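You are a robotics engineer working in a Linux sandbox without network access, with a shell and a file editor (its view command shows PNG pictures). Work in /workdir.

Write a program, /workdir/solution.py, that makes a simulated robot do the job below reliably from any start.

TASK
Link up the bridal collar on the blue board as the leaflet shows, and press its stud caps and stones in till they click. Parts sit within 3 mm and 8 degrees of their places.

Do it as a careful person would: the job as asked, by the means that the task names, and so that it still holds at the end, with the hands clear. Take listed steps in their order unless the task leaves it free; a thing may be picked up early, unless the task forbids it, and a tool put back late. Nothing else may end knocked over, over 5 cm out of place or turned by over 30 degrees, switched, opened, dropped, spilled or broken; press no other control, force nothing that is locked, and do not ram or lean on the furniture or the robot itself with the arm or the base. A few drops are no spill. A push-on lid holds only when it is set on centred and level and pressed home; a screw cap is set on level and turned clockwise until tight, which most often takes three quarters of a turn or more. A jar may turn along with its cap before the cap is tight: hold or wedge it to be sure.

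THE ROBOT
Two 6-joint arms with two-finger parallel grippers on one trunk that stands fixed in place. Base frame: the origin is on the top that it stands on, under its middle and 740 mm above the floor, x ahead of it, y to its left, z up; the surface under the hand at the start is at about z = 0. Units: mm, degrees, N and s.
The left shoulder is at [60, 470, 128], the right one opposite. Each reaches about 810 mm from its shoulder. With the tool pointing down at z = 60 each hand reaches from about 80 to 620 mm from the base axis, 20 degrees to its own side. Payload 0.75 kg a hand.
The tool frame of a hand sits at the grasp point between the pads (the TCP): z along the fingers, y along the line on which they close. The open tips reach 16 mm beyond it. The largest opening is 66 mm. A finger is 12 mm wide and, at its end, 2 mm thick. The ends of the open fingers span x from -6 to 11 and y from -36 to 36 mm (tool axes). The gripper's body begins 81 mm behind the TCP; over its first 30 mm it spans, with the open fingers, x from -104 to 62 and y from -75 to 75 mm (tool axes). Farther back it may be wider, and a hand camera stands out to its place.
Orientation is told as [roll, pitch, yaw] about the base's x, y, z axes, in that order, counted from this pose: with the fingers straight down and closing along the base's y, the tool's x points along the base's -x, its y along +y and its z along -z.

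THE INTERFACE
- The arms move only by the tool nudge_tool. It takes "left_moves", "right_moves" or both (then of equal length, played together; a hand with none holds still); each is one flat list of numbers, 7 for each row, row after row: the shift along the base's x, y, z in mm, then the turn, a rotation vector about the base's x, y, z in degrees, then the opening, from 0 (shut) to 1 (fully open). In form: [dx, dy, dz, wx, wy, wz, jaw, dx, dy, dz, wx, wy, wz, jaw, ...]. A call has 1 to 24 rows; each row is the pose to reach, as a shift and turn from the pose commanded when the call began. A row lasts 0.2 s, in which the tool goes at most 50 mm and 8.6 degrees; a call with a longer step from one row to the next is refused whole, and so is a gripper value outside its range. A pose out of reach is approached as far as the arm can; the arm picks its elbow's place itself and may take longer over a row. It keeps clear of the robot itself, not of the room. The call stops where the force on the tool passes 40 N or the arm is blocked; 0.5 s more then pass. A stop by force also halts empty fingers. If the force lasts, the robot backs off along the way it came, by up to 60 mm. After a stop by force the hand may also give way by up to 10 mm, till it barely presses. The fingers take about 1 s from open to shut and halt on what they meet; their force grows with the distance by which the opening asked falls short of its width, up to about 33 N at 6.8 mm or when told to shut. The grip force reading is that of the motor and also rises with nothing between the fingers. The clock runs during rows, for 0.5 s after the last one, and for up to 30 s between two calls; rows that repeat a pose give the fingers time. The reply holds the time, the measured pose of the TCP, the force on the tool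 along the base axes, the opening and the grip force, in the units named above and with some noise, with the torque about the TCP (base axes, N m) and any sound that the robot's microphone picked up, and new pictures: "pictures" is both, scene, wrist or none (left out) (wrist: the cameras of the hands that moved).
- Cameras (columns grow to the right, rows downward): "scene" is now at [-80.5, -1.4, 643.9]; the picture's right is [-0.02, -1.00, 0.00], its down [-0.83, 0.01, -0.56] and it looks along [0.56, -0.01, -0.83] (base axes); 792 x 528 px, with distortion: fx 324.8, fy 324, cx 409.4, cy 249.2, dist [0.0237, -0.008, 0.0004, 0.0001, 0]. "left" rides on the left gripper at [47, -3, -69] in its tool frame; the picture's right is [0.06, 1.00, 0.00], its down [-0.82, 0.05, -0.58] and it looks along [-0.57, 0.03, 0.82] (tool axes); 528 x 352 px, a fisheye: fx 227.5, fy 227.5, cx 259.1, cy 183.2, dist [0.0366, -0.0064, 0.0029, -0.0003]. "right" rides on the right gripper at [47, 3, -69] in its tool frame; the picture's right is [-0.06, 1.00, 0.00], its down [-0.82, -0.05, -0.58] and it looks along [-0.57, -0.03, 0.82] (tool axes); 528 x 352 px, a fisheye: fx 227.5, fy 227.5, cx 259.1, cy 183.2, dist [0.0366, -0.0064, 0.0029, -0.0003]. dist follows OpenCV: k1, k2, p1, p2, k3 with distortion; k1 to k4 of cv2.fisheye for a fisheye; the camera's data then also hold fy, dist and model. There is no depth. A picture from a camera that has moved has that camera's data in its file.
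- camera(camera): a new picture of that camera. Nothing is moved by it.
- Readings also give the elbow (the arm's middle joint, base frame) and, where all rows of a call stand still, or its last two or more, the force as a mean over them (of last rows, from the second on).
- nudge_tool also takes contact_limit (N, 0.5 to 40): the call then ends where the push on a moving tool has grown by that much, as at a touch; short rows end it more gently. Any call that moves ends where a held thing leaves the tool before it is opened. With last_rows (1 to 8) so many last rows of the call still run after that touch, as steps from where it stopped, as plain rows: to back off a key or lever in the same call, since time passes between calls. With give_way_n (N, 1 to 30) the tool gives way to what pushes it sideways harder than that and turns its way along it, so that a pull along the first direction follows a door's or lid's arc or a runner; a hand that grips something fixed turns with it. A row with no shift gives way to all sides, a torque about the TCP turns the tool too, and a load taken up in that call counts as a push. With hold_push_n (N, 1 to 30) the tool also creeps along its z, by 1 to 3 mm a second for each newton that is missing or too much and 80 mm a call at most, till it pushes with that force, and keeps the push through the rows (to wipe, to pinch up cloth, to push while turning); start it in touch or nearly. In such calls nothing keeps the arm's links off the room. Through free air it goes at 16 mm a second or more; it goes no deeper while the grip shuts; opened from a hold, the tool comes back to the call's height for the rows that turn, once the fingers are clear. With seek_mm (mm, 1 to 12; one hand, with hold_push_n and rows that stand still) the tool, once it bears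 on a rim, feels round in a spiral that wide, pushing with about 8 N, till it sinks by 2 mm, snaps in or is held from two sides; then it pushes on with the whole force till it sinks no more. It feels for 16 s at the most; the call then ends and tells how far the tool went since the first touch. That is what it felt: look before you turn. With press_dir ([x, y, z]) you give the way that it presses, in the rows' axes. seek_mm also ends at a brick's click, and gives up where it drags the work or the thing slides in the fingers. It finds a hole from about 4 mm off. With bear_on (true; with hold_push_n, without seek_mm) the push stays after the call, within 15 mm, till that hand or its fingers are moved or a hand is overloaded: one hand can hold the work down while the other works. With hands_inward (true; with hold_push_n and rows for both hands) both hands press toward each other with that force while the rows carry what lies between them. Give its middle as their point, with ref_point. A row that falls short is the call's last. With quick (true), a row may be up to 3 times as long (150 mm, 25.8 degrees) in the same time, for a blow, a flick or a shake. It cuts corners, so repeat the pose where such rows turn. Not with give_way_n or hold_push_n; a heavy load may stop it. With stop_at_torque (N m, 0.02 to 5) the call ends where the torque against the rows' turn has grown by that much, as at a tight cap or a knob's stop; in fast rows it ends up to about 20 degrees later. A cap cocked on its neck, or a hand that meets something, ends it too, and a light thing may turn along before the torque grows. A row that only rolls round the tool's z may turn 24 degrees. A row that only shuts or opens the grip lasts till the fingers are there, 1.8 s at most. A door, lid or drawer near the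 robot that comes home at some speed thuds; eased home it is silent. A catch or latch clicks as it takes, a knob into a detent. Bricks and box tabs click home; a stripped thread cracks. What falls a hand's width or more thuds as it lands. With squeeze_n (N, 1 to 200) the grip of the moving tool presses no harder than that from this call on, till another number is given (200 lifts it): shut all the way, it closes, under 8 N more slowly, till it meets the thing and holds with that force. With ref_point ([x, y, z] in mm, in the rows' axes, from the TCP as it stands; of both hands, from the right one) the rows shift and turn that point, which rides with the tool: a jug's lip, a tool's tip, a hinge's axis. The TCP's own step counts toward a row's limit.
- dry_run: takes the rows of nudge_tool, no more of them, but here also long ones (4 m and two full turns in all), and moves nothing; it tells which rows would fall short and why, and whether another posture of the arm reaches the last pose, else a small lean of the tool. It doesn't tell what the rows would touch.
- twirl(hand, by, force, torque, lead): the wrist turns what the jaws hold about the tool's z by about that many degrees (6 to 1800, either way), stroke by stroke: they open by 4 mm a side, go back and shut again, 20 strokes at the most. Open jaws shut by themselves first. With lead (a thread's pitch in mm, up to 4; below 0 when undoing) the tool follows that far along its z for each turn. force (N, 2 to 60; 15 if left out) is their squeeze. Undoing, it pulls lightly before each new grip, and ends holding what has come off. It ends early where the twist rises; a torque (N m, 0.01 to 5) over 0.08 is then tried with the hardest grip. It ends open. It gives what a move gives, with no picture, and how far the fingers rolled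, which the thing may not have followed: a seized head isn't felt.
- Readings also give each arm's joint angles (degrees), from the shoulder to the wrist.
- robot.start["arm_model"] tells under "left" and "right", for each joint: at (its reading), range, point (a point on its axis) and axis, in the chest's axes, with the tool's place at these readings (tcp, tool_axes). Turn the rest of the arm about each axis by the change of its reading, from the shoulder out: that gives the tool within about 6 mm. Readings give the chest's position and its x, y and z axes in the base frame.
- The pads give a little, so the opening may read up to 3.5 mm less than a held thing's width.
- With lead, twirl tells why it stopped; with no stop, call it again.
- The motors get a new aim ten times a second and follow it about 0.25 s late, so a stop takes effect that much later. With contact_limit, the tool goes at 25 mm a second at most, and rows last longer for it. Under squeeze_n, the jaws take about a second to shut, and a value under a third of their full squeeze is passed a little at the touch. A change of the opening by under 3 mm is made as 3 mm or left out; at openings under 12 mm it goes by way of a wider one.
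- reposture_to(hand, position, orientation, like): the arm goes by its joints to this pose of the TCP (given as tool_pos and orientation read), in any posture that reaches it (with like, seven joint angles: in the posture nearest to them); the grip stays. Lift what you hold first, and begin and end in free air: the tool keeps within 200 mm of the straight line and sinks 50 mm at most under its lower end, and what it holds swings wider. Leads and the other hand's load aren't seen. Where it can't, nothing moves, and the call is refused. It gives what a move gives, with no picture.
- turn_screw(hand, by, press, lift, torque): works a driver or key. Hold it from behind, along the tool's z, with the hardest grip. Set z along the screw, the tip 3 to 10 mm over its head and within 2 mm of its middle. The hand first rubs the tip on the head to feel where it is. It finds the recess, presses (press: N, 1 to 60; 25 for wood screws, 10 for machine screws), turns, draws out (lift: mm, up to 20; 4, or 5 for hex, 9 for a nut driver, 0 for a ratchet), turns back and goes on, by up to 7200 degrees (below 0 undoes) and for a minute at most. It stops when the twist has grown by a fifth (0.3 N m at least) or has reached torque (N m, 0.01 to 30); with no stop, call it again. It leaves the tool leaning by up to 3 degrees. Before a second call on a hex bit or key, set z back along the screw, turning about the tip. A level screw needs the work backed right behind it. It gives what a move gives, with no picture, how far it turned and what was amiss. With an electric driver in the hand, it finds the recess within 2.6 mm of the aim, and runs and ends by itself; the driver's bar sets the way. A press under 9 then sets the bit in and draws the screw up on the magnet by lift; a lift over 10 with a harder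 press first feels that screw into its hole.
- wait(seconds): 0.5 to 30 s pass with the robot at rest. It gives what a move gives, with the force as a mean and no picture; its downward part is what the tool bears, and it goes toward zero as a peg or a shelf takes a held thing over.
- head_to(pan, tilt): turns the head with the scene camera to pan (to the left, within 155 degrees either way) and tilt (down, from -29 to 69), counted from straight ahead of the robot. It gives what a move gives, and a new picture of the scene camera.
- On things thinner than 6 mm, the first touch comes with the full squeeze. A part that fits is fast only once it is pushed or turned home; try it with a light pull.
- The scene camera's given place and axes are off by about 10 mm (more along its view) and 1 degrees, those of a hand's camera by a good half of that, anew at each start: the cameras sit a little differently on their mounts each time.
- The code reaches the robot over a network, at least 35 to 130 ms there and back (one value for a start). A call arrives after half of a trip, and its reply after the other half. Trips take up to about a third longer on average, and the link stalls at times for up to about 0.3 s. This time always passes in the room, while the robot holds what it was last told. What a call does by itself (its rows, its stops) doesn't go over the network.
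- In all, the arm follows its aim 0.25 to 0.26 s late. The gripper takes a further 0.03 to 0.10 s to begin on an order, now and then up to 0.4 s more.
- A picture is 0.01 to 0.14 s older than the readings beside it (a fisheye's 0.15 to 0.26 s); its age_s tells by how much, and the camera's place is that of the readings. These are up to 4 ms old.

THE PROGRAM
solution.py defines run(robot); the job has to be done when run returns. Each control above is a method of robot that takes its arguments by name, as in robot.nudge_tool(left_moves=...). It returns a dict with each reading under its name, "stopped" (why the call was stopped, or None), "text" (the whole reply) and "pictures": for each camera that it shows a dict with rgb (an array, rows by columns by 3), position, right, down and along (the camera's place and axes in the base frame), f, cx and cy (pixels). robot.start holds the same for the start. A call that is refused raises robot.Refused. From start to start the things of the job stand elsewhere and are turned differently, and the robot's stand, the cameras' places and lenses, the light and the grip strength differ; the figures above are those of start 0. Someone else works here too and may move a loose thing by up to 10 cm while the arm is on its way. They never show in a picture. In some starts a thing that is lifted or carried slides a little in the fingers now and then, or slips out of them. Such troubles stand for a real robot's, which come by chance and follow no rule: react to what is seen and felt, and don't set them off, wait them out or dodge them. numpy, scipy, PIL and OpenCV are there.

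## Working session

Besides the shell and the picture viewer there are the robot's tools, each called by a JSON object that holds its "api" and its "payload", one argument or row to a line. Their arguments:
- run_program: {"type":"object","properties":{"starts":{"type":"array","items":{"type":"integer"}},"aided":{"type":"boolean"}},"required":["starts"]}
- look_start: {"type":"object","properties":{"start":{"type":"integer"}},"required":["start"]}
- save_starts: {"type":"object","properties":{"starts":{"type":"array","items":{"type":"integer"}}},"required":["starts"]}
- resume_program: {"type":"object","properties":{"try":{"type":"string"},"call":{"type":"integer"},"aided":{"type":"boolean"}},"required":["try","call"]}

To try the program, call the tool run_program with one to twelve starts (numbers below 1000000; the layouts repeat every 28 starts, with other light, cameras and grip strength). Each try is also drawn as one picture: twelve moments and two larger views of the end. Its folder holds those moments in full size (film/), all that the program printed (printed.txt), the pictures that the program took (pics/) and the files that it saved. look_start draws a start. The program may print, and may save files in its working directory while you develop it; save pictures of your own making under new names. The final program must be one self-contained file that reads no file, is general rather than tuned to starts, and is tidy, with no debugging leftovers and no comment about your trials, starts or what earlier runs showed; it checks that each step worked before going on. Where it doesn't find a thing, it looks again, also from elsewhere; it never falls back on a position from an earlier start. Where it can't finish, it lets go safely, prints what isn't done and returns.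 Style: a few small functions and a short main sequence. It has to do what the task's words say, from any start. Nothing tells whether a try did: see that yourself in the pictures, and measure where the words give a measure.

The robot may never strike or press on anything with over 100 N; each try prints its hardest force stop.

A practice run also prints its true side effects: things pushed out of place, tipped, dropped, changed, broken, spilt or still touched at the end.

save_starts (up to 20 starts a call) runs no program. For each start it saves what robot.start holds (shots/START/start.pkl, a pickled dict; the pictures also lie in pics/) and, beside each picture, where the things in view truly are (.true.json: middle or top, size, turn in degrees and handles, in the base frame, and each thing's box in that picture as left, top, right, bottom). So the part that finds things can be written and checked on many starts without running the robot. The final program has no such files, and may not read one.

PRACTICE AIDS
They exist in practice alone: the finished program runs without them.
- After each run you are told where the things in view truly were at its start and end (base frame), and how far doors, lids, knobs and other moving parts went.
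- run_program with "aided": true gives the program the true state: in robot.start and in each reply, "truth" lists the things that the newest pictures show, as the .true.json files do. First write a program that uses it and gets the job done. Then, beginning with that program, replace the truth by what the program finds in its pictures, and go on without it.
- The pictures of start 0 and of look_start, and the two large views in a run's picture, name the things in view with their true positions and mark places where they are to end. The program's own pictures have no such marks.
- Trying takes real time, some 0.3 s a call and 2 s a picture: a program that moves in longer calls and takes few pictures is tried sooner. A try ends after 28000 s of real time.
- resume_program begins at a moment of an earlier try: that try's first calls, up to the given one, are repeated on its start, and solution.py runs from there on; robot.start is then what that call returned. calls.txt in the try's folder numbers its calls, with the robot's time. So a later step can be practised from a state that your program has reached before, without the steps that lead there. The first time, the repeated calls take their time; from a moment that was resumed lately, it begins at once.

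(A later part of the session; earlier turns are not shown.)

```bash
cd /workdir && cat src/c_sight.py
```

```text
# ---------------------------------------------------------------- pictures

class View:
    """A picture taken from pose T, scaled so that the grey table reads about 1 in each colour."""

    def __init__(self, picture, T, grey=(100, 100, 100)):
        self.lens, self.T, self.grey = picture, T, grey
        self.rgb = picture["rgb"].astype(np.float32) / np.float32(grey)
        self.hidden = np.zeros(self.rgb.shape[:2], np.uint8)
        if picture["model"] == "fisheye":
            self.hidden = 1 - cv2.circle(self.hidden, (round(picture["cx"]), round(picture["cy"])), 255, 1, -1)

    def pixels(self, points):
        x, y, z = np.moveaxis(carry(inv(self.T), points), -1, 0)
        k, r = self.lens["dist"], np.hypot(x, y) + 1e-9
        if self.lens["model"] == "fisheye":
            angle = np.arctan2(r, z)
            scale = angle * np.polyval([*k[::-1], 1], angle ** 2) / r
        else:
            slope = np.minimum(r / np.maximum(z, 1e-3), 2)
            scale = slope * np.polyval([k[1], k[0], 1], slope ** 2) / r
        return np.stack([self.lens["f"] * scale * x + self.lens["cx"], self.lens["fy"] * scale * y + self.lens["cy"]], -1)

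    def hide(self, points, margin=2):
        hull = cv2.convexHull(self.pixels(points).round().astype(np.int32))
        cv2.polylines(cv2.fillPoly(self.hidden, [hull], 1), [hull], True, 1, 2 * margin)

    def without(self, things, margin=2):
        view = copy.copy(self)
        view.hidden = self.hidden.copy()
        for part, T in things:
            for hull in part.hulls:
                view.hide(carry(T, hull), margin)
        return view

    def showing(self, shape):
        """The view with its burnt-out patches in the colour of a shape that tends to glare."""
        if shape.glare is None:
            return self
        view = copy.copy(self)
        burnt = np.clip(self.lens["rgb"][..., :2].min(-1, keepdims=True) / np.float32(20) - 11.75, 0, 1)
        view.rgb = self.rgb + burnt * (np.float32(shape.glare) - self.rgb)
        return view

    def colours(self, pixels):
        """The colours at an array of pixel positions; NaN where nothing is seen."""
        shown = np.where(self.hidden[..., None], np.float32(np.nan), self.rgb)
        return cv2.remap(shown, pixels.astype(np.float32), None, cv2.INTER_LINEAR, borderValue=(np.nan,) * 3)

    def from_above(self, middle, half, step=1.0):
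        """A level map round a point, with y down its rows: its points and their colours."""
        x, y = np.meshgrid(*[np.arange(-size, size + 0.01, step) for size in np.broadcast_to(half, 2)])
        points = np.dstack([x, y, 0 * x]) + middle
        return points, self.colours(self.pixels(points))


def find_edges(view, shade, pixels, normals, reach):
    """How far along each normal the shade falls off (or a thin white line lies), and how sharply."""
    steps = np.arange(-reach - 4, reach + 4.1, 0.5)
    colours = view.colours(pixels[:, None] + normals[:, None] * steps[:, None])
    if shade == "line":
        level = colours[..., ::2].min(-1)
        sharp = (level - (np.roll(level, 5, 1) + np.roll(level, -5, 1)) / 2) / 2
        sharp = ndimage.gaussian_filter1d(sharp, 1.0, radius=2)
    else:
        sharp = -2 * ndimage.gaussian_filter1d(colours @ SHADES[shade], 1.5, order=1, radius=4)
    if shade == "dark":
        sharp *= np.roll(colours.mean(-1), 5, 1) < 0.6
    best = np.nan_to_num(sharp * (1 - 0.4 * (steps / reach) ** 2))[:, 8:-8].argmax(1) + 8
    before, peak, after = np.take_along_axis(sharp, best[:, None] + (-1, 0, 1), 1).T
    offsets = steps[best] + 0.25 * (before - after) / np.minimum(before - 2 * peak + after, -1e-6)
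    strength = np.where(abs(offsets - steps[best]) < 0.75, peak, 0)
    return np.nan_to_num(offsets), np.where(np.isnan(sharp[:, len(steps) // 2]), np.nan, strength)


def match(view, shape, T, reach):
    """Pair a shape's outline at pose T with the edges near it; also the share of its visible part that has one."""
    points, ways = shape.outline(carry(inv(T), view.T[:3, 3]))
    pixels = view.pixels(carry(T, points))
    normals = unit(view.pixels(carry(T, points + 0.1 * ways)) - pixels)[:, ::-1] * (-1, 1)
    offsets, strength = find_edges(view, shape.shade, pixels, normals, reach)
    found = strength > 0.035
    seen = np.isfinite(strength).sum()
    share = (found & (abs(offsets) < shape.blur)).sum() / max(seen, len(points) / 4)
    return points[found], (pixels + normals * offsets[:, None])[found], normals[found], share


def fit(view, shape, start, spread, reaches=(6, 3, 2, 2)):
    """The pose near start (spread: its doubt, in its own axes) that lays a shape on the edges in a view, and its share."""
    def moved(x):
        return start @ pose(*(x * spread).reshape(2, 3))

    def misses(x):
        return ((view.pixels(carry(moved(x), points)) - pixels) * normals).sum(1)
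    x = np.zeros(6)
    for reach in reaches:
        points, pixels, normals, _ = match(view, shape, moved(x), reach)
        for noise in np.array([0.6, 0.4, 0.25, 0.2]) * reach:
            miss = misses(x)
            J = np.transpose([(misses(x + 1e-3 * d) - miss) / 1e-3 for d in np.eye(6)])
            weight = 0.25 / (noise ** 2 + miss ** 2)
            x -= np.linalg.solve(J.T * weight @ J + np.eye(6), J.T * weight @ miss + x)
    return moved(x), match(view, shape, moved(x), 1 + shape.blur)[-1]


def best_fit(fits):
    return max(fits, key=lambda found: found[1])


def posture(view, part, T):
    """The pose of a stone or cap near T, upright or toppled, from a view straight down on it."""
    def agreement(S):
        points, pixels, normals, _ = match(view, part, S, 3)
        miss = ((pixels - view.pixels(carry(S, points))) * normals).sum(1)
        return np.exp(-2 * (miss - np.median(miss)) ** 2).sum() if len(miss) else 0
    standing = fit(view, part, T, (3, 3, 2, 0, 0, 0))[0]
    lying = [fit(view, part, S @ part.tipped(90), (2, 3, 3, 10, 0, 0), (4, 2, 2))[0]
             for S in spins(on_level(standing, T[2, 3]), 20)]
    best = max([standing] + lying, key=agreement)
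    points, colours = view.from_above(carry(standing, (0, 0, part.height - 2)), part.radius, 0.5)
    out = np.linalg.norm(points[..., :2] - standing[:2, 3], axis=-1) / part.radius
    middle, edge = colours[out < 0.45], colours[abs(out - 0.78) < 0.08]
    gleam = middle.mean() - edge.mean()
    dull = gleam < (0.045 if part is WHITE else 0.1) and (middle * view.grey).mean() < 240
    tilt = 90 if best is not standing else 180 if dull else 0                       # the dome always has a highlight
    note("posture", part.name, tilt, agreement(standing), agreement(best), gleam)
    return flat(*carry(best, part.grip)[:2], T[2, 3], yaw_of(best)) @ part.tipped(tilt)


def likeness(colours, shade):
    """How strongly each colour has a shade and no other."""
    r, g, b = np.moveaxis(np.nan_to_num(colours), -1, 0)
    return {"gold": np.minimum(np.minimum(g - b, 2 * (r - b)), 3 * (g - b) - 1.5 * (r - g)),
            "red": np.minimum(r - g, r - g - 3 * (g - b)), "green": g - np.maximum(r, b), "blue": b - np.maximum(r, g),
            "white": np.minimum(np.minimum(r, g), b)}[shade]


def peaks(score, apart, count=6):
    tops = np.argwhere((score == ndimage.maximum_filter(score, apart)) & (score > 0))
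    return [tuple(top) for top in tops[np.argsort(-score[tuple(tops.T)])][:count]]


def spot_round(view, part, middle, half):
    """Likely poses of a stone or cap on the level through middle, each after its score."""
    points, colours = view.showing(part).from_above(np.add(middle, (0, 0, 0.7 * part.height)), half, 1.5)
    level = cv2.GaussianBlur(likeness(colours, part.shade), (0, 0), part.radius / 4)
    size = round((part.radius + 11) / 1.5)
    ring = cv2.circle(np.zeros((2 * size + 1,) * 2, np.uint8), (size, size), size, 1)
    score = level - np.maximum(cv2.dilate(level, ring), np.median(level[np.isfinite(colours[..., 0])]))
    return [(score[top] / part.contrast, flat(*points[top][:2], middle[2])) for top in peaks(score, 13)]


def spot_plate(view, part, middle, half, step=2.0):
    """Likely poses of a plate on the level through middle, each after its score."""
    view = view.showing(part)
    points, colours = view.from_above(np.add(middle, (0, 0, 2)), half, step)
    level = np.clip(likeness(colours, "gold") / 0.7, 0, 1)
    size = 2 * round(80 / step) + 1
    inside = cv2.resize(part.stencil.astype(np.float32), (size, size), interpolation=cv2.INTER_AREA)
    outside = cv2.dilate(inside, np.ones((2 * round(8 / step) + 1,) * 2)) - inside
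    mask = inside / inside.sum() - outside / outside.sum()
    yaws = np.arange(0, 360, 6)
    scores = np.array([cv2.filter2D(level, -1, ndimage.rotate(mask, -yaw, reshape=False, order=1),
                                    borderType=cv2.BORDER_CONSTANT) for yaw in yaws])
    score, found = scores.max(0), []
    for top in peaks(score - 0.2, round(50 / step), 10):
        start = flat(*points[top][:2], middle[2], yaws[scores[(...,) + top].argmax()])
        T, share = fit(view, part, start, (3, 3, 5, 1, 1, 5), (4, 2, 2))
        found.append((share, flat(*T[:2, 3], middle[2], yaw_of(T))))
    return found


def spot_board(view):
    """The pose of the felt in a picture of the whole table."""
    points, colours = view.from_above((260, 0, FELT_HEIGHT), (260, 400), 2.0)
    blue = (likeness(colours, "blue") > 0.1 * np.nan_to_num(colours[..., 2])).astype(np.float32)
    inside = cv2.blur(blue, tuple(FELT[::-1].astype(int)))
    start = flat(*points[np.unravel_index(inside.argmax(), inside.shape)], -90)
    return fit(view, FELT_EDGE, start, (20, 20, 12, 1.2, 1.2, 10), (12, 6, 3, 2, 2))


def spot_leaflets(view, board):
    """Points on the leaflets that lean at the back of the table, found from the bright edges at their feet."""
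    points, colours = view.from_above((540, 0, 0), (200, 620), 4.0)
    level = ndimage.median_filter(likeness(colours, "white"), (15, 1))
    rise = (level[:, 3:] > 1.2 * level[:, :-3]) & (level[:, :-3] > 0.55) & (level[:, 3:] > 1.1)
    rise &= (abs(carry(inv(board), points[:, 3:])[..., :2]) > FELT + 35).any(-1)
    first = ndimage.grey_closing(np.where(rise.any(1), rise.argmax(1), rise.shape[1]), 15)
    outline, seen = points[np.arange(len(points)), first + 1], first < rise.shape[1]
    straight = abs(first - [np.roll(first, 3), np.roll(first, -3)]) < 3
    feet, corners = outline[seen & straight.any(0)], outline[seen & (straight[0] != straight[1])]
    faces = [feet + (0.45 * height, 0, height) for height in range(0, 270, 15)]
    sides = [corners + (back, 0, height) for back in range(15, 140, 20) for height in range(0, 2 * back, 25)]
    return np.concatenate(faces + sides)
```

```bash
cd /workdir && cat src/d_arm.py src/e_bench.py
```

```text
# ---------------------------------------------------------------- one arm

LINKS = ((0, 0, 0), (0, 0, 0), (59.55, 0, 300), (0, 0, 300), (0, 0, 0), (0, 0, 0))
JOINT_AXES = np.eye(3)[[2, 1, 1, 2, 1, 2]]
WRIST, TOOL_POINT = np.array([2.7, 0, 216.3]), np.array([2.7, 0, 16.6])     # in the hand's frame
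JOINT_RANGE = (-170, -100, 4, -170, 0, -173), (170, 68, 172, 170, 124, 173)
STIFFNESS = np.array([6000, 6000, 6000, 1000, 1000, 1000])                 # N mm for a degree
FULL_OPENING, FULL_STRETCH, SAFE_HEIGHT, LANE = 66.0, 594.0, 70.0, (230.0, 320.0)


def camera_pose(picture):
    T = pose(picture["position"])
    T[:3, :3] = Rotation.from_matrix(np.transpose([picture[axis] for axis in ("right", "down", "along")])).as_matrix()
    return T


def way_out(T):
    """The poses that lead a hand from T up to a safe height, away from the robot's stand and into the lane."""
    up = backed(T, max(SAFE_HEIGHT - T[2, 3], 0) / T[2, 2])
    out = pose((*unit(up[:2, 3]) * max(195 - np.linalg.norm(up[:2, 3]), 0), 0)) @ up
    return [up, out, pose((np.clip(out[0, 3], *LANE) - out[0, 3], 0, 0)) @ out]


class Arm:
    """An arm that is moved by its joint angles, with their errors and their play made up for."""

    def __init__(self, robot, side):
        self.robot, self.side = robot, side
        self.shoulder = np.array([60.0, 470.0 if side == "left" else -470.0, 128.0])
        self.rest = flat(300, self.shoulder[1], 210)
        self.base, self.offsets, self.flange = np.eye(4), np.zeros(6), np.eye(4)
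        self.play = np.array([(0, 0.2), (-0.9, 1.1), (-0.3, 0.4), (0, 0.25), (0, 0.3), (0, 0.25)])  # middle, half width
        self.play_doubt = np.array([np.diag([0.3, 0.3 * half]) ** 2 for half in self.play[:, 1]])
        self.opening, self.grey, self.clicks, self.base_radius = FULL_OPENING, (100, 100, 100), 0, 103
        self.part = self.held = self.source = None          # the part in work, its pose in the hand and where it lay
        self.read(robot.start)
        self.aim = self.q
        self.mount = inv(self.hand()) @ camera_pose(robot.start["pictures"][side])

    def forward(self, q):
        T = pose(self.shoulder)
        for link, axis, angle in zip(LINKS, JOINT_AXES, q):
            T = T @ pose(link, axis * angle)
        return T @ pose(turn=(0, 180, 0)) @ pose(-WRIST)

    def inverse(self, T, limit=1000.0):
        x, y, z = carry(T, WRIST) - self.shoulder
        upper, fore, kink = np.linalg.norm(LINKS[2]), LINKS[3][2], np.arctan2(LINKS[2][0], LINKS[2][2])
        out = min(np.hypot(x, y), np.sqrt(limit ** 2 - z ** 2))
        bend = np.arccos(np.clip((out ** 2 + z ** 2 - upper ** 2 - fore ** 2) / (2 * upper * fore), -1, 1))
        lift = np.arctan2(out, z) - np.arctan2(fore * np.sin(bend), upper + fore * np.cos(bend))
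        q = np.degrees([np.arctan2(y, x), lift - kink, bend + kink])
        R = inv(pose(turn=(0, 0, q[0])) @ pose(turn=(0, q[1] + q[2], 0))) @ T @ pose(turn=(0, 180, 0))
        return np.r_[q, np.degrees([np.arctan2(R[1, 2], R[0, 2]), np.arccos(R[2, 2]), np.arctan2(R[2, 1], -R[2, 0])])]

    def hand(self, q=None):
        """Where the hand truly is."""
        return self.base @ self.forward((self.q if q is None else q) + self.offsets) @ self.flange

    def joints(self, T):
        """The joint readings that put the hand at T, or as near to it as the arm stretches."""
        return self.inverse(inv(self.base) @ T @ inv(self.flange), FULL_STRETCH) - self.offsets

    def stretch(self, T):
        return np.linalg.norm(carry(inv(self.base) @ T, WRIST) - self.shoulder)

    def off_base(self, q):
        """How far outside the zone round its own base, which it refuses to enter, the arm holds its hand at q."""
        T = self.forward(q)
        out = (T[:3, 3] - self.shoulder)[:2]
        needed = 35 * np.exp(-3.3 * T[:2, 2] @ unit(out)) + 45 * np.sin(np.radians(min(1.5 * abs(q[5]), 90)))
        return np.linalg.norm(out) - self.base_radius - needed

    def bearing(self, point):
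        x, y, _ = point - carry(self.base, self.shoulder)
        return np.degrees(np.arctan2(y, x))

    def read(self, reply):
        self.readings = [reply[f"{self.side}_{name}"] for name in ("tool_pos", "orientation", "joint angles")]
        T = pose(self.readings[0])
        T[:3, :3] = Rotation.from_euler("xyz", self.readings[1], degrees=True).as_matrix()
        self.q = self.inverse(T @ pose(-TOOL_POINT))
        self.width = reply[self.side + "_grip_width"]
        self.force = np.array(reply[self.side + "_contact_force"])
        heard = str(reply.get("heard"))
        self.clicks += heard.count("snap") + heard.count("click") - heard.count("pop")

    def anchor(self):
        """Make the pose that the arm reads its commanded pose, from which all rows count."""
        self.aim, (position, orientation, angles) = self.q, self.readings
        self.read(self.robot.reposture_to(hand=self.side, position=position, orientation=orientation, like=angles))

    def holds(self):
        return self.part is not None and self.opening == 0 and -4 < self.width - self.part.width < 1.5

    def look(self, masked=True):
        view = View(self.robot.camera(camera=self.side)["pictures"][self.side], self.hand() @ self.mount, self.grey)
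        for side in (1, -1) if masked else ():
            view.hide(carry(self.hand(), (FINGER_HULL + (0, self.width / 2, 0)) * (1, side, 1)))
        return view

    def row(self, start, end):
        return gap(*(self.forward(q) @ pose(TOOL_POINT) for q in (end, start)))

    def nudge(self, path, **options):
        """One call through some joint aims; tell why it was stopped, if it was."""
        rows = [np.r_[self.row(self.aim, q), self.opening / FULL_OPENING] for q in path]
        reply = self.robot.nudge_tool(**{self.side + "_moves": np.ravel(rows).tolist()}, **options)
        self.read(reply)
        self.aim = self.q if reply["stopped"] else path[-1]
        if not reply["stopped"] and (options or "out of reach" in reply["text"] or abs(self.aim - self.q).max() > 8):
            self.anchor()
        return reply["stopped"]

    def command(self, aims):
        """Play a list of joint aims, split into rows and calls of the allowed length."""
        aims = list(np.clip(aims, *JOINT_RANGE))
        while aims:
            path = [self.aim]
            while aims and len(path) <= 24:
                q = aims.pop(0)
                while (np.linalg.norm(self.row(path[-1], q).reshape(2, 3), axis=1) > (46, 8.2)).any():
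                    aims.insert(0, q)
                    q = (path[-1] + q) / 2
                path.append(q)
            if why := self.nudge(path[1:]):
                raise Trouble(f"the {self.side} arm was stopped: {why}")

    def follow(self, path, free=True):
        """Lead the joints through a list of angles, each aim set beyond its angle by the joint's play."""
        start, last, lead, way, aims = self.q, self.q, self.aim - self.q, np.zeros(6), []
        for q in path:
            way = np.where(abs(q - last) > 0.01, np.sign(q - last), way)
            lead = np.where(way != 0, self.play[:, 0] + way * self.play[:, 1], lead)
            aims.append(q + lead)
            last = q
        self.command(aims + aims[-1:])
        if free:
            self.learn_play(way, np.linalg.norm(self.q[:3] - start[:3]))

    def learn_play(self, way, travel):
        for j, (half, doubt) in enumerate(zip(self.play[:, 1], self.play_doubt)):
            doubt += np.diag([1.0, 0.3]) * 0.001 * (1 + min(travel, 40)) * half
            row = np.array([1, way[j]]) * abs(way[j])
            gain = doubt @ row / (row @ doubt @ row + 0.02 * half)
            self.play[j] += gain * (self.aim[j] - self.q[j] - row @ self.play[j])
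            self.play[j, 1] = np.clip(self.play[j, 1], 0.05, 2.0)
            doubt -= np.outer(gain, row @ doubt)

    def route(self, poses, step):
        """Joint angles along straight lines through some poses, with the wrist turning evenly."""
        path, A = [self.q], self.hand()
        for B in poses:
            if B is not poses[-1] and np.allclose(A, B):
                continue
            qa, qb = path[-1], self.joints(B)
            ends = carry(A, WRIST), carry(B, WRIST)
            count = int(max(np.linalg.norm(ends[1] - ends[0]) / step, abs(qb - qa)[3:].max() / 7)) + 1
            for wrist, even in zip(np.linspace(*ends, count + 1)[1:], np.linspace(qa, qb, count + 1)[1:]):
                q = np.r_[self.joints(pose(wrist - carry(B, WRIST)) @ B)[:3], even[3:]]
                q[4] += (even - q)[1:3].sum()
                path.append(q)
            A = B
        return path[1:]

    def go(self, T, within=2.0, via=(), step=35.0):
        """Move the hand to T, and mend its place till it is that near; tell if it is."""
        self.follow(self.route([*via, T], step))
        goal = self.joints(T)
        for _ in range(6):
            miss = gap(self.hand(goal), self.hand())
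            if np.linalg.norm(miss[:3]) < within and abs(miss[3:]).max() < 0.5 + within / 2:
                return True
            self.follow([np.where(abs(goal - self.q) > (0.04, 0.06, 0.08, 0.15, 0.15, 0.4), goal, self.q)])
        return False

    def travel(self, T, within=3.0):
        """Move to T above the things on the table, and do the long moves and the turns in the clear lane."""
        close = apart(T, self.hand()) < 45 and abs(self.joints(T) - self.q)[3:].max() < 20
        return self.go(T, within, [] if close else way_out(self.hand()) + way_out(T)[::-1])

    def bear(self, T, force):
        """Aim the hand down at T so that it would press straight down with that force there."""
        goal = self.joints(T)
        way = np.sign(goal - self.joints(raised(T, 5)))
        rise = np.array([self.hand(goal + 0.01 * turn)[2, 3] - self.hand(goal)[2, 3] for turn in np.eye(6)]) / 0.01
        aim = goal + self.play[:, 0] + way * (0, 1, 1, 0, 1, 0) * self.play[:, 1] - np.degrees(rise) * force / STIFFNESS
        self.command([*np.linspace(self.aim, aim, 4)[1:], aim])

    def seek(self, width):
        """Feel round for the hole under the held part, and push the part in."""
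        self.nudge([self.aim] * 2, hold_push_n=9, seek_mm=width, press_dir=[0, 0, -1])

    def set_opening(self, opening):
        self.opening = min(opening, FULL_OPENING)
        self.command([self.aim] * 2)

    def calibrate(self, sightings):
        """Fit the arm's errors to pairs of joint readings and true camera poses; tell if they explain these."""
        spread = np.array([25, 25, 5, 3] + [3] * 4 + [1, 1, 1, 0.5, 0.5, 3])

        def misses(x):
            errors = x * spread
            self.base = pose(self.shoulder) @ flat(*errors[:4]) @ pose(-self.shoulder)
            self.offsets, self.flange = np.r_[0, errors[4:8], 0], pose(errors[8:11], errors[11:])
            return np.concatenate([x] + [gap(self.hand(q) @ self.mount, T) / np.repeat([0.4, 0.15], 3)
                                         for q, T in sightings])
        rest = misses(optimize.least_squares(misses, np.zeros(14), loss="soft_l1", f_scale=3).x)[14:]
        note("calibration", self.side, len(sightings), np.percentile(abs(rest), 90), abs(rest).max())
        return np.percentile(abs(rest), 90) < 4



# ---------------------------------------------------------------- the bench

# From where a hand looks at the board: so far back, aside and up, with so much lean, roll and turn.
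SIGHTING_POSES = ((60, 0, 170, 12, 0, 0), (150, 0, 130, 30, 0, 0), (40, 50, 110, 5, -18, 30), (40, -50, 110, 5, 18, -30),
                  (0, 20, 75, 0, 0, -80), (0, -20, 75, 0, 0, 80), (20, 0, 70, 0, 0, 0), (110, 0, 220, 15, 0, 0),
                  (90, 0, 70, 35, 0, 0))


def grey_of(view, y):
    """The colour of the bare table as this view's camera sees it."""
    return np.nanmedian(view.from_above((280, y, 0), (130, 110), 4)[1], (0, 1)) * view.grey


class Bench:
    """The arms and all that is known of the table. Its frame is the one in which the board was first seen."""

    def __init__(self, robot):
        self.robot = robot
        self.arms = [Arm(robot, side) for side in ("left", "right")]
        self.laid, self.seated = {}, []         # the plates on the board by name; the caps and stones in them
        self.last_spot = None                   # where the part in work has left the fingers
        self.fallen = set()                     # the kinds of part of which one may have toppled

    def clicked(self):
        return sum(arm.clicks for arm in self.arms) > 0

    def make_way(self, worker=None):
        for arm in self.arms:
            if arm is not worker and apart(arm.hand(), arm.rest) + abs(arm.hand() - arm.rest)[2, 3] > 50:
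                arm.travel(arm.rest, 30)

    def scene(self):
        self.make_way()
        return View(self.robot.camera(camera="scene")["pictures"]["scene"], self.scene_pose, self.scene_grey)

    def on_felt(self, T, margin=0.0):
        return (abs(carry(inv(self.board), T[:3, 3])[:2]) < FELT + margin).all()

    def loose(self, view, part, middle, half):
        """Where a view seems to show a part lying free, on the table or on the felt; the likeliest first."""
        spot, found = spot_plate if isinstance(part, Plate) else spot_round, []
        for height in (0, FELT_HEIGHT):
            for score, T in spot(view, part, (*middle, height), half):
                printed = np.linalg.norm(np.cross(self.leaflets - T[:3, 3], unit((view.T - T)[:3, 3])), axis=1).min() < 9
                used = any(apart(T, S) < 9 for _, S in (self.laid.values() if spot is spot_plate else self.seated))
                if score > 0.55 and (self.on_felt(T) if height else not self.on_felt(T, 8)) and not (printed or used):
                    found.append((score, T))
        note("loose", part.name, [(round(s, 2), *T[:3, 3].round().tolist()) for s, T in sorted(found, key=lambda hit: -hit[0])])
        return [T for _, T in sorted(found, key=lambda hit: -hit[0])]

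    def obstacles(self):
        rim = carry(self.board, np.concatenate([FELT_EDGE.points * size for size in (1.01, 1.07)]) + (0, 0, 3))
        stand = [ring((0, 0, 0), 35, range(0, 330, 15)), ring((0, 0, 0), 55, [15])]
        placed = [ring(T[:3, 3], part.radius, [part.height - 4]) for part, T in self.seated]
        spikes = [carry(T, plate.spikes) for plate, T in self.laid.values()]
        return np.concatenate([self.leaflets, rim, carry(self.arms[0].base, np.concatenate(stand)), *placed, *spikes])

    def free_spots(self, part, distance):
        """The nearest poses in which a part can lie on the felt, clear of the collar and the pins round its marks."""
        taken = [(plate, inv(mark)) for name, (plate, mark) in PLACES.items() if plate is not LINK or name in self.laid]
        spots = []
        for x, y, yaw in np.ndindex(23, 19, 12):
            T = flat(10 * x - 110, 10 * y - 90, 0, 30 * yaw)
            rim = carry(T, np.insert(part.rim, 2, 0, 1))
            if (abs(rim[:, :2]) < FELT - 8).all() and min(plate.distance(carry(S, rim)) for plate, S in taken) > 8:
                spots.append(self.board @ T)
        return sorted(spots, key=distance)[:48]

    def board_in(self, view):
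        """The board's pose as a close view shows it, so that the arm's last error drops out."""
        T, share = fit(view.without(self.laid.values()), MARKS, self.board, (2, 2, 0.3, 0.1, 0.1, 0.5), (5, 3, 2, 2))
        note("board in", gap(T, self.board), share)
        return on_level(T, FELT_HEIGHT) if share > 0.6 else self.board

    def refresh(self, view):
        """Measure the laid plates anew, each with all else that lies in the way blanked out."""
        for name, (plate, T) in self.laid.items():
            rest = [thing for other, thing in self.laid.items() if other != name] + self.seated
            S, share = fit(view.without(rest), plate, T, (1.5, 1.5, 0.3, 0.3, 0.3, 1), (5, 3, 2, 2))
            note("refresh", name, gap(S, T), share)
            if share > 0.7:
                self.laid[name] = plate, on_level(S, FELT_HEIGHT)


def survey(bench):
    """Find the board and the leaflets with the head's camera."""
    bench.make_way()
    for pan, tilt in ((0, 62), (-15, 55), (15, 55)):
        picture = bench.robot.head_to(pan=pan, tilt=tilt)["pictures"]["scene"]
        bench.scene_grey = grey_of(View(picture, camera_pose(picture)), -330)
        view = View(picture, camera_pose(picture), bench.scene_grey)
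        T, share = spot_board(view)
        if share > 0.6:
            bench.board = on_level(T, FELT_HEIGHT)
            bench.scene_pose = view.T = bench.board @ inv(T) @ view.T
            bench.leaflets = spot_leaflets(view, bench.board)
            return
    raise Trouble("the blue board is not in sight")


def tie_to_fingers(arm):
    """Find where the hand's camera sits from the edges of its own fingers."""
    view, edges = arm.look(masked=False), finger_edges(FULL_OPENING)
    starts = [arm.hand() @ pose(np.multiply(corner, (6, 7, 8)) - (6, 7, 8)) for corner in np.ndindex(3, 3, 3)][::2]
    T, share = best_fit(fit(view, edges, start, (5, 5, 7, 0.7, 0.7, 0.7), (30, 20, 10, 5, 3, 2, 2)) for start in starts)
    note("fingers", gap(T, arm.hand()), share)
    if share > 0.75:
        arm.mount = inv(T) @ view.T
    return share > 0.75


def tie_to_board(bench, arm):
    """Look at the board from several postures and fit the arm's errors to what is seen."""
    bench.make_way()
    arm.grey = grey_of(arm.look(), 0.75 * arm.shoulder[1])
    middle, sightings, agree = bench.board[:3, 3], [], False
    distance = np.linalg.norm((middle - arm.shoulder)[:2])
    for back, aside, height, lean, roll, turn in SIGHTING_POSES:
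        T = flat(*middle[:2], height, arm.bearing(middle)) @ pose((-max(back, distance - 540), aside, 0))
        T = T @ pose(turn=(0, -lean, 0)) @ pose(turn=(roll, 0, 0)) @ flat(0, 0, 0, turn)
        if clearance(T, FULL_OPENING, bench.obstacles()) < 20:
            continue
        arm.travel(T, 30)
        if not sightings and not tie_to_fingers(arm):
            continue
        view = arm.look()
        B, _ = fit(view, FELT_EDGE, bench.board, (20, 20, 20, 4, 4, 4), (45, 25, 12, 6, 3))
        B, share = fit(view, MARKS, B, (3, 3, 3, 1, 1, 1), (5, 3, 2, 2))
        if share > 0.7:
            sightings.append((arm.q, bench.board @ inv(B) @ view.T))
            agree = arm.calibrate(sightings)
    if len(sightings) < 4 or not agree:
        raise Trouble(f"the {arm.side} camera could not be tied to the board")
    note("calibrated", arm.side, gap(arm.base, np.eye(4)), arm.offsets, gap(arm.flange, np.eye(4)))
```

```bash
cd /workdir && cat src/f_fetch.py
```

```text
# ---------------------------------------------------------------- choosing a grasp

UNFIT, NOTHING = 60.0, np.zeros((0, 3))


def cheapest(options):
    return min(options, key=lambda option: option[0])


def toppled(T):
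    return tilt_of(T) > 45


def strain(arm, hand, opening, obstacles):
    """How awkward a hand pose is; UNFIT or more where it is out of reach or has no room."""
    q = arm.joints(hand)
    stretch, (bend, roll) = arm.stretch(raised(hand, 15)), abs(q[4:])
    room = min(clearance(hand, opening, obstacles), arm.off_base(q))
    beyond = max(stretch - FULL_STRETCH, bend - 115, 15 - bend, roll - 165, tilt_of(hand) - 42, 0)
    return (0.15 * max(stretch - 560, 0) + 0.006 * roll + 0.2 * tilt_of(hand)
            + 0.1 * max(10 - room, 0) ** 2 + 10 * (room < 0) + (UNFIT + beyond) * (beyond > 0))


def near(points, T):
    return np.r_[points[np.linalg.norm(points - T[:3, 3], axis=1) < 280], [(0, 0, -999)]]


def best_place(arm, part, held, places, obstacles):
    """The least strain with which the held part is put at one of some places, and that place."""
    obstacles = obstacles[np.linalg.norm((obstacles - carry(places[0], part.grip))[:, :2], axis=1) > part.width / 2 + 3]
    return cheapest((strain(arm, T @ inv(held), part.width + 6, obstacles), T) for T in places)


def best_grasp(bench, arm, part, T, clutter, places, leans):
    """The strain and the pose in the hand of the best grasp on a part at T that also suits one of some places."""
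    grip, obstacles = carry(T, part.grip), bench.obstacles()
    around, there = near(np.concatenate([obstacles, carry(T, part.spikes), clutter]), T), near(obstacles, bench.board)
    hands = [S @ pose((0, 0, -1.5 if toppled(T) else lean / 15), (0, side * lean, 0))
             for lean in leans for side in {1, -1 if lean else 1}
             for S in (spins(flat(*grip, yaw_of(T)), 180) if toppled(T) else spins(flat(*grip, arm.bearing(grip))))]
    costs = [strain(arm, hand, part.width + 11, around) for hand in hands]
    best = np.inf, None
    for index in np.argsort(costs):
        if costs[index] < min(best[0], UNFIT) or best[1] is None:
            held = inv(hands[index]) @ T
            best = cheapest([best, (costs[index] + best_place(arm, part, held, places, there)[0], held)])
    return best


def plan(bench, arms, part, T, places, clutter=NOTHING):
    """The best way to take a part from T: its strain, the part's pose in the hand, the arm and where it can go then.

    That is one of its places, or else a spot on the felt from which the arm nearest to those can take it upright.
    """
    def reach(arm, S):
        return arm.stretch(S @ flat(*part.grip))
    ways = [(*best_grasp(bench, arm, part, T, clutter, places, (0, 10, 20)), arm, places)
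            for arm in arms if reach(arm, places[0]) < FULL_STRETCH - 14]
    if all(way[0] > 9 for way in ways):
        taker = min(bench.arms, key=lambda arm: reach(arm, places[0]))
        for arm in arms:
            good = bench.free_spots(part, lambda S: max(reach(arm, S), reach(taker, S) + 20))
            cost, held = best_grasp(bench, arm, part, T, clutter, good, (0, 10, 20, 28, 35))
            rest, _ = best_grasp(bench, taker, part, good[0], NOTHING, places, (0, 10, 20))
            ways.append((cost + 5 + min(rest, 15), held, arm, good))
    cost, held, arm, goals = cheapest(ways)
    note("plan", part.name, arm.side, cost, "lean", tilt_of(held), "direct" if goals is places else "relay")
    return cheapest(ways)


def plan_righting(bench, part, T, clutter):
    """As plan, for a toppled stone or cap: the hand takes it leaning one way and puts it down leaning the other.

    Where there is no room for that, it is first carried to the felt as it lies.
    """
    ways, tilt, obstacles = [], tilt_of(T), near(bench.obstacles(), bench.board)
    for arm in bench.arms:
        spots = bench.free_spots(part, arm.stretch)
        roomy = sorted(spots, key=lambda S: min(strain(arm, hand, 30, obstacles)
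                                                for hand in spins(S @ pose((0, 0, 6), (0, 35, 0)), 180)))[:16]
        for S, turn in itertools.product(spins(T, 45 if tilt > 135 else 360), (70, 0)):
            goals = [spot @ part.tipped(tilt - turn) for spot in (roomy if tilt - turn > 45 else spots)]
            cost, held = best_grasp(bench, arm, part, S, clutter, goals, [35] if turn else [0, 20, 35])
            ways.append((cost + 20 * (turn == 0), held @ inv(S) @ T, arm, [goal @ inv(S) @ T for goal in goals]))
    cost, held, arm, goals = cheapest(ways)
    note("RIGHTING", part.name, arm.side, cost, tilt, tilt_of(goals[0]))
    return cheapest(ways)


# ---------------------------------------------------------------- finding a part

def measure(view, part, T):
    """The pose of a part that lies near T, or None."""
    level = np.r_[3 - 3 * abs(T[2, :3]), 8 * abs(T[2, :2]), 0]
    spread, least = ((3, 3, 2, 2, 2, 3), 0.7) if isinstance(part, Plate) else (level, 0.55)
    T, share = best_fit(fit(seen, part, T, spread) for seen in (view, view.showing(part)))
    note("measure", part.name, gap(T, np.eye(4)), share)
    return T if share > least else None


def clutter_round(view, T):
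    """Points on whatever a view shows standing near T."""
    points, colours = view.from_above(T[:3, 3] + (0, 0, 6), 45)
    odd = np.nan_to_num(colours - np.nanmedian(colours, (0, 1)))
    standing = ndimage.binary_opening((np.ptp(odd, axis=-1) > 0.22) | (odd.min(-1) > 0.35), np.ones((4, 4)))
    return points[::2, ::2][standing[::2, ::2]] + (0, 0, 6)


def guesses(bench, part):
    """Spots where a part may lie: where it left the fingers, then what the head sees, then what the hands see."""
    if bench.last_spot is not None:
        yield on_level(bench.last_spot, FELT_HEIGHT * bench.on_felt(bench.last_spot))
    tried = []
    for _ in range(3):
        seen = bench.loose(bench.scene(), part, (270, 0), (360, 740))
        fresh = [T for T in seen if all(apart(T, S) > 20 for S in tried)][:1]
        tried += fresh
        yield from fresh
    for out, bearings, lean in ((260, (75, 25, -15, -65), 25), (340, (-80, -50), 0)):
        for arm, bearing in itertools.product(bench.arms[::-1], bearings):
            T = flat(*arm.shoulder[:2], 170, bearing * np.sign(arm.shoulder[1])) @ pose((out, 0, 0), (0, lean, 0))
            if clearance(T, FULL_OPENING, bench.obstacles()) > 20:
                yield from bench.loose(look_from(bench, arm, T), part, carry(T, (80, 0, 0))[:2], 240)[:1]


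def look_from(bench, arm, T):
    bench.make_way(arm)
    arm.opening = FULL_OPENING
    arm.travel(T, 8)
    return arm.look()


def inspect(bench, arm, view, part, T):
    """A view and the pose in it of a part that seems to lie at T; one that may have toppled is seen from above."""
    if isinstance(part, Round) and part in bench.fallen:
        lean, obstacles = pose(turn=(0, 14, 0)), near(bench.obstacles(), T)
        hands = [S @ pose((0, 0, 122) - (lean @ arm.mount)[:3, 3]) @ lean for S in spins(T)]
        cost, hand = cheapest((strain(arm, hand, FULL_OPENING, obstacles), hand) for hand in hands)
        if cost < 30:
            view = look_from(bench, arm, hand)
            T = posture(view, part, (bench.loose(view, part, T[:2, 3], 25) + [T])[0])
    return view, measure(view, part, T)


def find(bench, part, places):
    """Look at the likely spots from close by; the arm that saw the part, the part's pose and the clutter round it."""
    for spot in guesses(bench, part):
        _, held, arm, _ = plan(bench, bench.arms, part, spot, places)
        view = look_from(bench, arm, backed(spot @ inv(held), 60))
        for guess in bench.loose(view, part, spot[:2, 3], 100)[:2]:
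            close, T = inspect(bench, arm, view, part, guess)
            if T is not None:
                return arm, T, clutter_round(close.without([(part, T), *bench.laid.values()], 5), guess)
    raise Trouble(f"the {part.name} was not found")


# ---------------------------------------------------------------- handling a part

def check_hold(arm, view, slack=1.2):
    """Measure the held part in the fingers; tell if the view shows it well. A stone or cap must not have slid."""
    part = arm.part
    if not arm.holds():
        raise Trouble(f"the {part.name} is not in the fingers")
    spread = (2, 1, 2, 2, 5, 4) if isinstance(part, Plate) else (1, 0.3, 0.2, 0, 0, 0)
    T, share = best_fit(fit(view, part, arm.hand() @ arm.held, spread, (wide, wide // 2, 3, 2, 2)) for wide in (6, 14))
    held = inv(arm.hand()) @ T
    note("in hand", part.name, gap(held, arm.held), share, arm.width)
    if share < 0.65:
        return False
    if isinstance(part, Round) and apart(held, arm.held) > slack:
        raise Trouble(f"the {part.name} has slid in the fingers")
    arm.held = held
    return True


def grasp(arm, part, T, held, by_sight=True):
    """Grip the part at T, so that it has the pose held in the hand."""
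    arm.opening = part.width + 11
    arm.travel(backed(T @ inv(held), 20), 2)
    if by_sight and (T := measure(arm.look(), part, T)) is None:
        raise Trouble(f"the {part.name} is no longer there")
    if not arm.go(T @ inv(held), 1.7, step=10) and np.linalg.norm(gap(arm.hand() @ held, T)[:3]) > 5:
        arm.base_radius += 5
        raise Trouble(f"the hand does not get to the {part.name}")
    arm.set_opening(0)
    arm.part, arm.source, arm.held = part, T, inv(arm.hand()) @ T
    note("at grasp", gap(arm.held, held))
    arm.held[1, 3] -= carry(arm.held, part.grip)[1]
    check_hold(arm, arm.look(), slack=4)


def lift(arm, height):
    arm.go(raised(arm.hand(), height), 10, step=10)


def let_go(arm):
    arm.set_opening(arm.width + 8)
    lift(arm, 30)


def lower(arm, T):
    arm.follow(arm.route([T @ inv(arm.held)], 2.5), free=False)


def land(arm, place, rim):
    """Lower the held part to its place; where it meets the rim at that height above it, feel round for the way in."""
    def height():
        note("land", np.zeros(2), gap(arm.hand() @ arm.held, place), arm.force)
        return gap(arm.hand() @ arm.held, place)[2]
    above = raised(place, rim + 5) @ inv(arm.held)
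    for width in (3, 4):
        arm.go(above, 2.0, [raised(above, max(gap(arm.hand(), above)[2], 0))], step=10)
        for depth in (4, 6):
            lower(arm, raised(place, max(rim - depth, 0) - 0.5))
            if height() < rim / 2 or arm.clicks:
                return
        arm.seek(width)
        if height() < rim - 2 or arm.clicks:
            return
    raise Trouble(f"the {arm.part.name} does not go down into its place")


def set_down(bench, arm, T):
    """Carry the held part to a free spot and leave it there."""
    arm.travel(raised(T, 24) @ inv(arm.held), 3)
    if isinstance(arm.part, Plate):
        check_hold(arm, arm.look().without(bench.laid.values()))
    arm.go(raised(T, 8) @ inv(arm.held), 3, step=10)
    lower(arm, raised(T, -1))
    let_go(arm)
    arm.part, bench.last_spot = None, T


def fetch(bench, part, places):
    """Find a part and bring it into a hand that reaches one of its places; that arm and that place."""
    righted = False
    for _ in range(6):
        arm, T, clutter = find(bench, part, places)
        if righted and tilt_of(T) > 135:                    # what was stood on its base cannot rest on its dome
            T = T @ inv(part.tipped(180))
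        cost, held, arm, goals = (plan_righting(bench, part, T, clutter) if toppled(T)
                                  else plan(bench, [arm], part, T, places, clutter))
        bench.last_spot, righted = T, not toppled(goals[0])
        if cost < UNFIT:
            bench.make_way(arm)
            grasp(arm, part, T, held)
            lift(arm, 25)
            place = best_place(arm, part, arm.held, goals, bench.obstacles())[1]
            if goals is places:
                return arm, place
            set_down(bench, arm, place)
    raise Trouble(f"no hand can bring the {part.name} to its place")
```

```bash
cd /workdir && cat src/g_job.py src/z_dev.py; cat src/x_fault.py
```

```text
# ---------------------------------------------------------------- the job

def place_of(bench, name, board):
    """Where a plate is to go: on its mark, or for a link over the studs as they stand."""
    plate, mark = PLACES[name]
    if plate is not LINK:
        return board @ mark
    studs = np.array([(T @ seat)[:3, 3] for other, T in bench.laid.values() for _, seat in other.studs])
    eyes = carry(board @ mark, [(-LUG, 0, 0), (LUG, 0, 0)])
    a, b = (studs[np.linalg.norm(studs - eye, axis=1).argmin()] for eye in eyes)
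    note("studs apart", np.linalg.norm(a - b))
    return flat(*(a + b)[:2] / 2, FELT_HEIGHT, np.degrees(np.arctan2(*(b - a)[1::-1])))


def check_laid(bench, arm, name):
    plate, mark = PLACES[name]
    arm.set_opening(FULL_OPENING)
    view = arm.look()
    T = measure(view.without(bench.laid.values()), plate, bench.board @ mark)
    if T is None:
        raise Trouble(f"the {name} is not seen in its place")
    miss = gap(T, bench.board_in(view.without([(plate, T)])) @ mark)
    note("laid", name, miss)
    if np.linalg.norm(miss[:2]) > 2.4 or miss[2] > 2.5 or tilt_of(T) > 3 or abs(miss[5]) > 5:
        raise Trouble(f"the {name} does not lie flat on its mark")
    bench.laid[name] = plate, on_level(T, FELT_HEIGHT)


def lay(bench, name):
    """Lay a plate between its pins, or a link over its two studs."""
    plate = PLACES[name][0]
    arm, place = fetch(bench, plate, [place_of(bench, name, bench.board)])
    arm.travel(raised(place, 28) @ inv(arm.held), 2)
    view = arm.look()
    if not check_hold(arm, view.without(bench.laid.values())):
        raise Trouble(f"the {name} is not seen well in the fingers")
    view = view.without([(plate, arm.hand() @ arm.held)])
    bench.refresh(view)
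    land(arm, place_of(bench, name, bench.board_in(view)), 7.5 if plate is LINK else 4.7)
    let_go(arm)
    check_laid(bench, arm, name)


def set_on(bench, name, part, seat):
    """Fetch a stone or cap and leave it on its seat in a laid plate; the arm that has done it."""
    arm, place = fetch(bench, part, spins(bench.laid[name][1] @ seat))
    aside = 30 * unit((carry(bench.board, (0, 70, 0)) - place[:3, 3])[:2])
    hovers = [pose((*shift, 22)) @ place @ inv(arm.held) for shift in (aside, (0, 0))]
    for hover in hovers if clearance(hovers[0], 0, bench.leaflets) > 5 else hovers[1:]:
        arm.travel(hover, 2)
        view = arm.look()
        seen = check_hold(arm, view)
        bench.refresh(view.without([(part, arm.hand() @ arm.held)]))
        if seen:
            break
    place = flat(*(bench.laid[name][1] @ seat)[:3, 3], yaw_of(place))
    land(arm, place, STUD_TOP - CAP_SEAT if part is CAP else BEZEL_TOP - BEZEL_FLOOR)
    let_go(arm)
    return arm


def press_home(bench, arm, part, place):
    """Press on a stone or cap with the shut fingers, harder and harder till it clicks; how far it then stands out."""
    obstacles = bench.obstacles()
    top = min(spins(raised(place, part.height)),
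              key=lambda T: strain(arm, T, 0, obstacles) + 0.05 * abs(gap(T, arm.hand())[5]))
    arm.opening = 0
    arm.travel(raised(top, 6), 1.8)
    for force in (4, 11, 16, 21, 26, 31):
        arm.bear(top, force)
        height = gap(arm.hand(), top)[2]
        note("bear", force, gap(arm.hand(), top), arm.force, bench.clicked())
        if not -3 < height < 4 or (bench.clicked() and force > 10):
            break
    arm.go(raised(top, 30), 10, step=10)
    return height


def take_off(bench, arm, part, T):
    """Move a stone or cap that sits askew on its seat to a free spot, unless the grip makes it click in."""
    spots = bench.free_spots(part, arm.stretch)
    grasp(arm, part, T, best_grasp(bench, arm, part, T, NOTHING, spots, (0, 10, 20))[1], by_sight=False)
    for height in (0, 2, 3, 3):
        lift(arm, height)
        if bench.clicked():
            raise Trouble(f"the {part.name} is still to be pressed")
    lift(arm, 20)
    set_down(bench, arm, best_place(arm, part, arm.held, spots, bench.obstacles())[1])


def press_in(bench, name, part, seat):
    """Bring a stone or cap to its seat, unless it has left the fingers right there, and press it home."""
    place = bench.laid[name][1] @ seat
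    if bench.last_spot is not None and apart(bench.last_spot, place) < 8:
        arm = min(bench.arms, key=lambda arm: arm.stretch(place))
    else:
        arm = set_on(bench, name, part, seat)
        place = bench.laid[name][1] @ seat
    height = press_home(bench, arm, part, place)
    if not bench.clicked():
        bench.fallen.add(part)
        arm.part, bench.last_spot = None, place @ flat(0, 10)
        if height > -3:
            take_off(bench, arm, part, raised(place, max(height, 2)))
        raise Trouble(f"the {part.name} has not clicked in")
    bench.seated.append((part, place))


def tidy_up(bench):
    """Put back what a hand still holds, note where the part in work is, and take the hands clear."""
    for arm in bench.arms:
        bench.fallen.add(arm.part)
        if arm.holds() and not bench.clicked():
            lift(arm, 15)
            set_down(bench, arm, arm.source)
        elif arm.part:
            arm.part, bench.last_spot = None, arm.hand() @ arm.held
        if arm.hand()[2, 3] < SAFE_HEIGHT:
            let_go(arm)
    bench.make_way()
    for arm in bench.arms:
        arm.anchor()


def persist(bench, step, *arguments, tries=6):
    """Do a step, after any trouble anew; tell if it is done."""
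    for attempt in range(tries):
        try:
            if attempt:
                tidy_up(bench)
            step(bench, *arguments)
            return True
        except (Trouble, bench.robot.Refused) as why:
            note("TROUBLE", why)
    return False


def list_steps(bench):
    steps = [("find the board", survey)]
    steps += [(f"tie the {arm.side} hand to the board", tie_to_board, arm) for arm in bench.arms]
    steps += [(f"lay the {name}", lay, name) for name in PLACES]
    for seats in ("studs", "bezels"):
        steps += [(f"press in a {part.name} on the {name}", press_in, name, part, seat)
                  for name, (plate, _) in PLACES.items() for part, seat in getattr(plate, seats)]
    return steps


def run(robot):
    bench = Bench(robot)
    persist(bench, tidy_up)
    steps = list_steps(bench)
    while steps and persist(bench, *steps[0][1:]):
        del steps[0]
        for arm in bench.arms:
            bench.last_spot, arm.part, arm.clicks = None, None, 0
    persist(bench, tidy_up)
    print("Not done: " + "; ".join(step[0] for step in steps) if steps else "The collar is done.")


# ---- development logging
import pickle as _pickle, time as _time, traceback as _tb, sys as _sys
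LOG, FITS = [], []


NOTES = open('notes.txt', 'w')


def note(*a):
    if isinstance(a[0], str) and a[0].isupper():
        print('[%d]' % (len(LOG) - 1), *a)
    print('[%d]' % (len(LOG) - 1), *[round(float(x), 2) if isinstance(x, (float, np.floating)) else x for x in a], file=NOTES, flush=True)


class _Rec:
    def __init__(self, robot):
        self._r = robot
        self.start = robot.start
        self.Refused = robot.Refused
        self._keep('start', {}, robot.start)

    def _keep(self, name, kw, r):
        d = dict(r)
        d['pictures'] = {c: {k: v for k, v in p.items() if k != 'rgb'} for c, p in (r.get('pictures') or {}).items()}
        for p in (r.get('pictures') or {}).values():
            p['call'] = len(LOG)
        LOG.append((name, kw, d))
        extra = [l for l in r['text'].split('\n') if l and not l.startswith(('t:', 'left_', 'right_', 'left joints', 'right joints', 'chest', 'head', 'pictures'))]
        if extra and name not in ('camera', 'start'):
            note(' ' if extra == ['heard: snap'] else 'REPLY', 't=%s' % r.get('t'), extra)

    def __getattr__(self, name):
        def call(**kw):
            r = getattr(self._r, name)(**kw)
            self._keep(name, kw, r)
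            return r
        return call


_fit, _run = fit, run


def fit(view, shape, start, spread, *a, **k):
    T, share = _fit(view, shape, start, spread, *a, **k)
    views, by = [view], _sys._getframe(1)
    by = by.f_code.co_qualname.split('.<')[0].split('.')[-1]
    FITS.append(dict(calls=[v.lens.get('call') for v in views], poses=[v.T for v in views], shape=getattr(shape, 'name', shape.shade), start=start, T=T,
                     share=share, spread=spread, by=by, grey=[np.array(v.grey) for v in views],
                     hidden=[cv2.imencode('.png', v.hidden)[1] for v in views]))
    return T, share


def run(robot):
    np.set_printoptions(precision=2, suppress=True, linewidth=200)
    try:
        _run(_Rec(robot))
    finally:
        _pickle.dump(LOG, open('log.pkl', 'wb'))
        _pickle.dump(FITS, open('fits.pkl', 'wb'))
        print('cpu', round(_time.process_time(), 1))

# ---- fault injection (development only)
_land, _done, _rng = land, {}, []


def land(arm, place, rim):
    if not _rng:
        _rng.append(np.random.default_rng(int(abs(place[1, 3]) * 100)))
    rng, key = _rng[0], tuple((place[:2, 3] / 8).round())
    first = not any(np.linalg.norm(place[:2, 3] - k) < 4 and p is arm.part for p, k in _done.values())
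    _done[len(_done)] = arm.part, place[:2, 3]
    kind = rng.choice(['none', 'hover', 'rim', 'high'], p=[.4, .15, .2, .25]) if first else 'none'
    if kind == 'none' or isinstance(arm.part, Plate):
        return _land(arm, place, rim)
    note("INJECT", arm.part.name, kind)
    a = rng.uniform(0, 6.28)
    if kind == 'hover':
        arm.go(raised(place, rng.uniform(12, 22)) @ inv(arm.held), 3)
    elif kind == 'rim':
        S = place @ flat(*rng.uniform(2.5, 5) * np.array([np.cos(a), np.sin(a)]))
        arm.go(raised(S, rim + 5) @ inv(arm.held), 2)
        lower(arm, raised(S, rim - 1))
        return
    else:
        G = pose((rng.uniform(-60, 0), rng.uniform(-120, 120), 45)) @ place @ inv(arm.held)
        G = min((G @ pose(turn=(0, s * 30, 0)) for s in (1, -1)), key=lambda H: strain(arm, H, 30, NOTHING.tolist() + [(0, 0, 100)]))
        arm.travel(G, 10)
    arm.set_opening(40)
    raise Trouble("injected")
```

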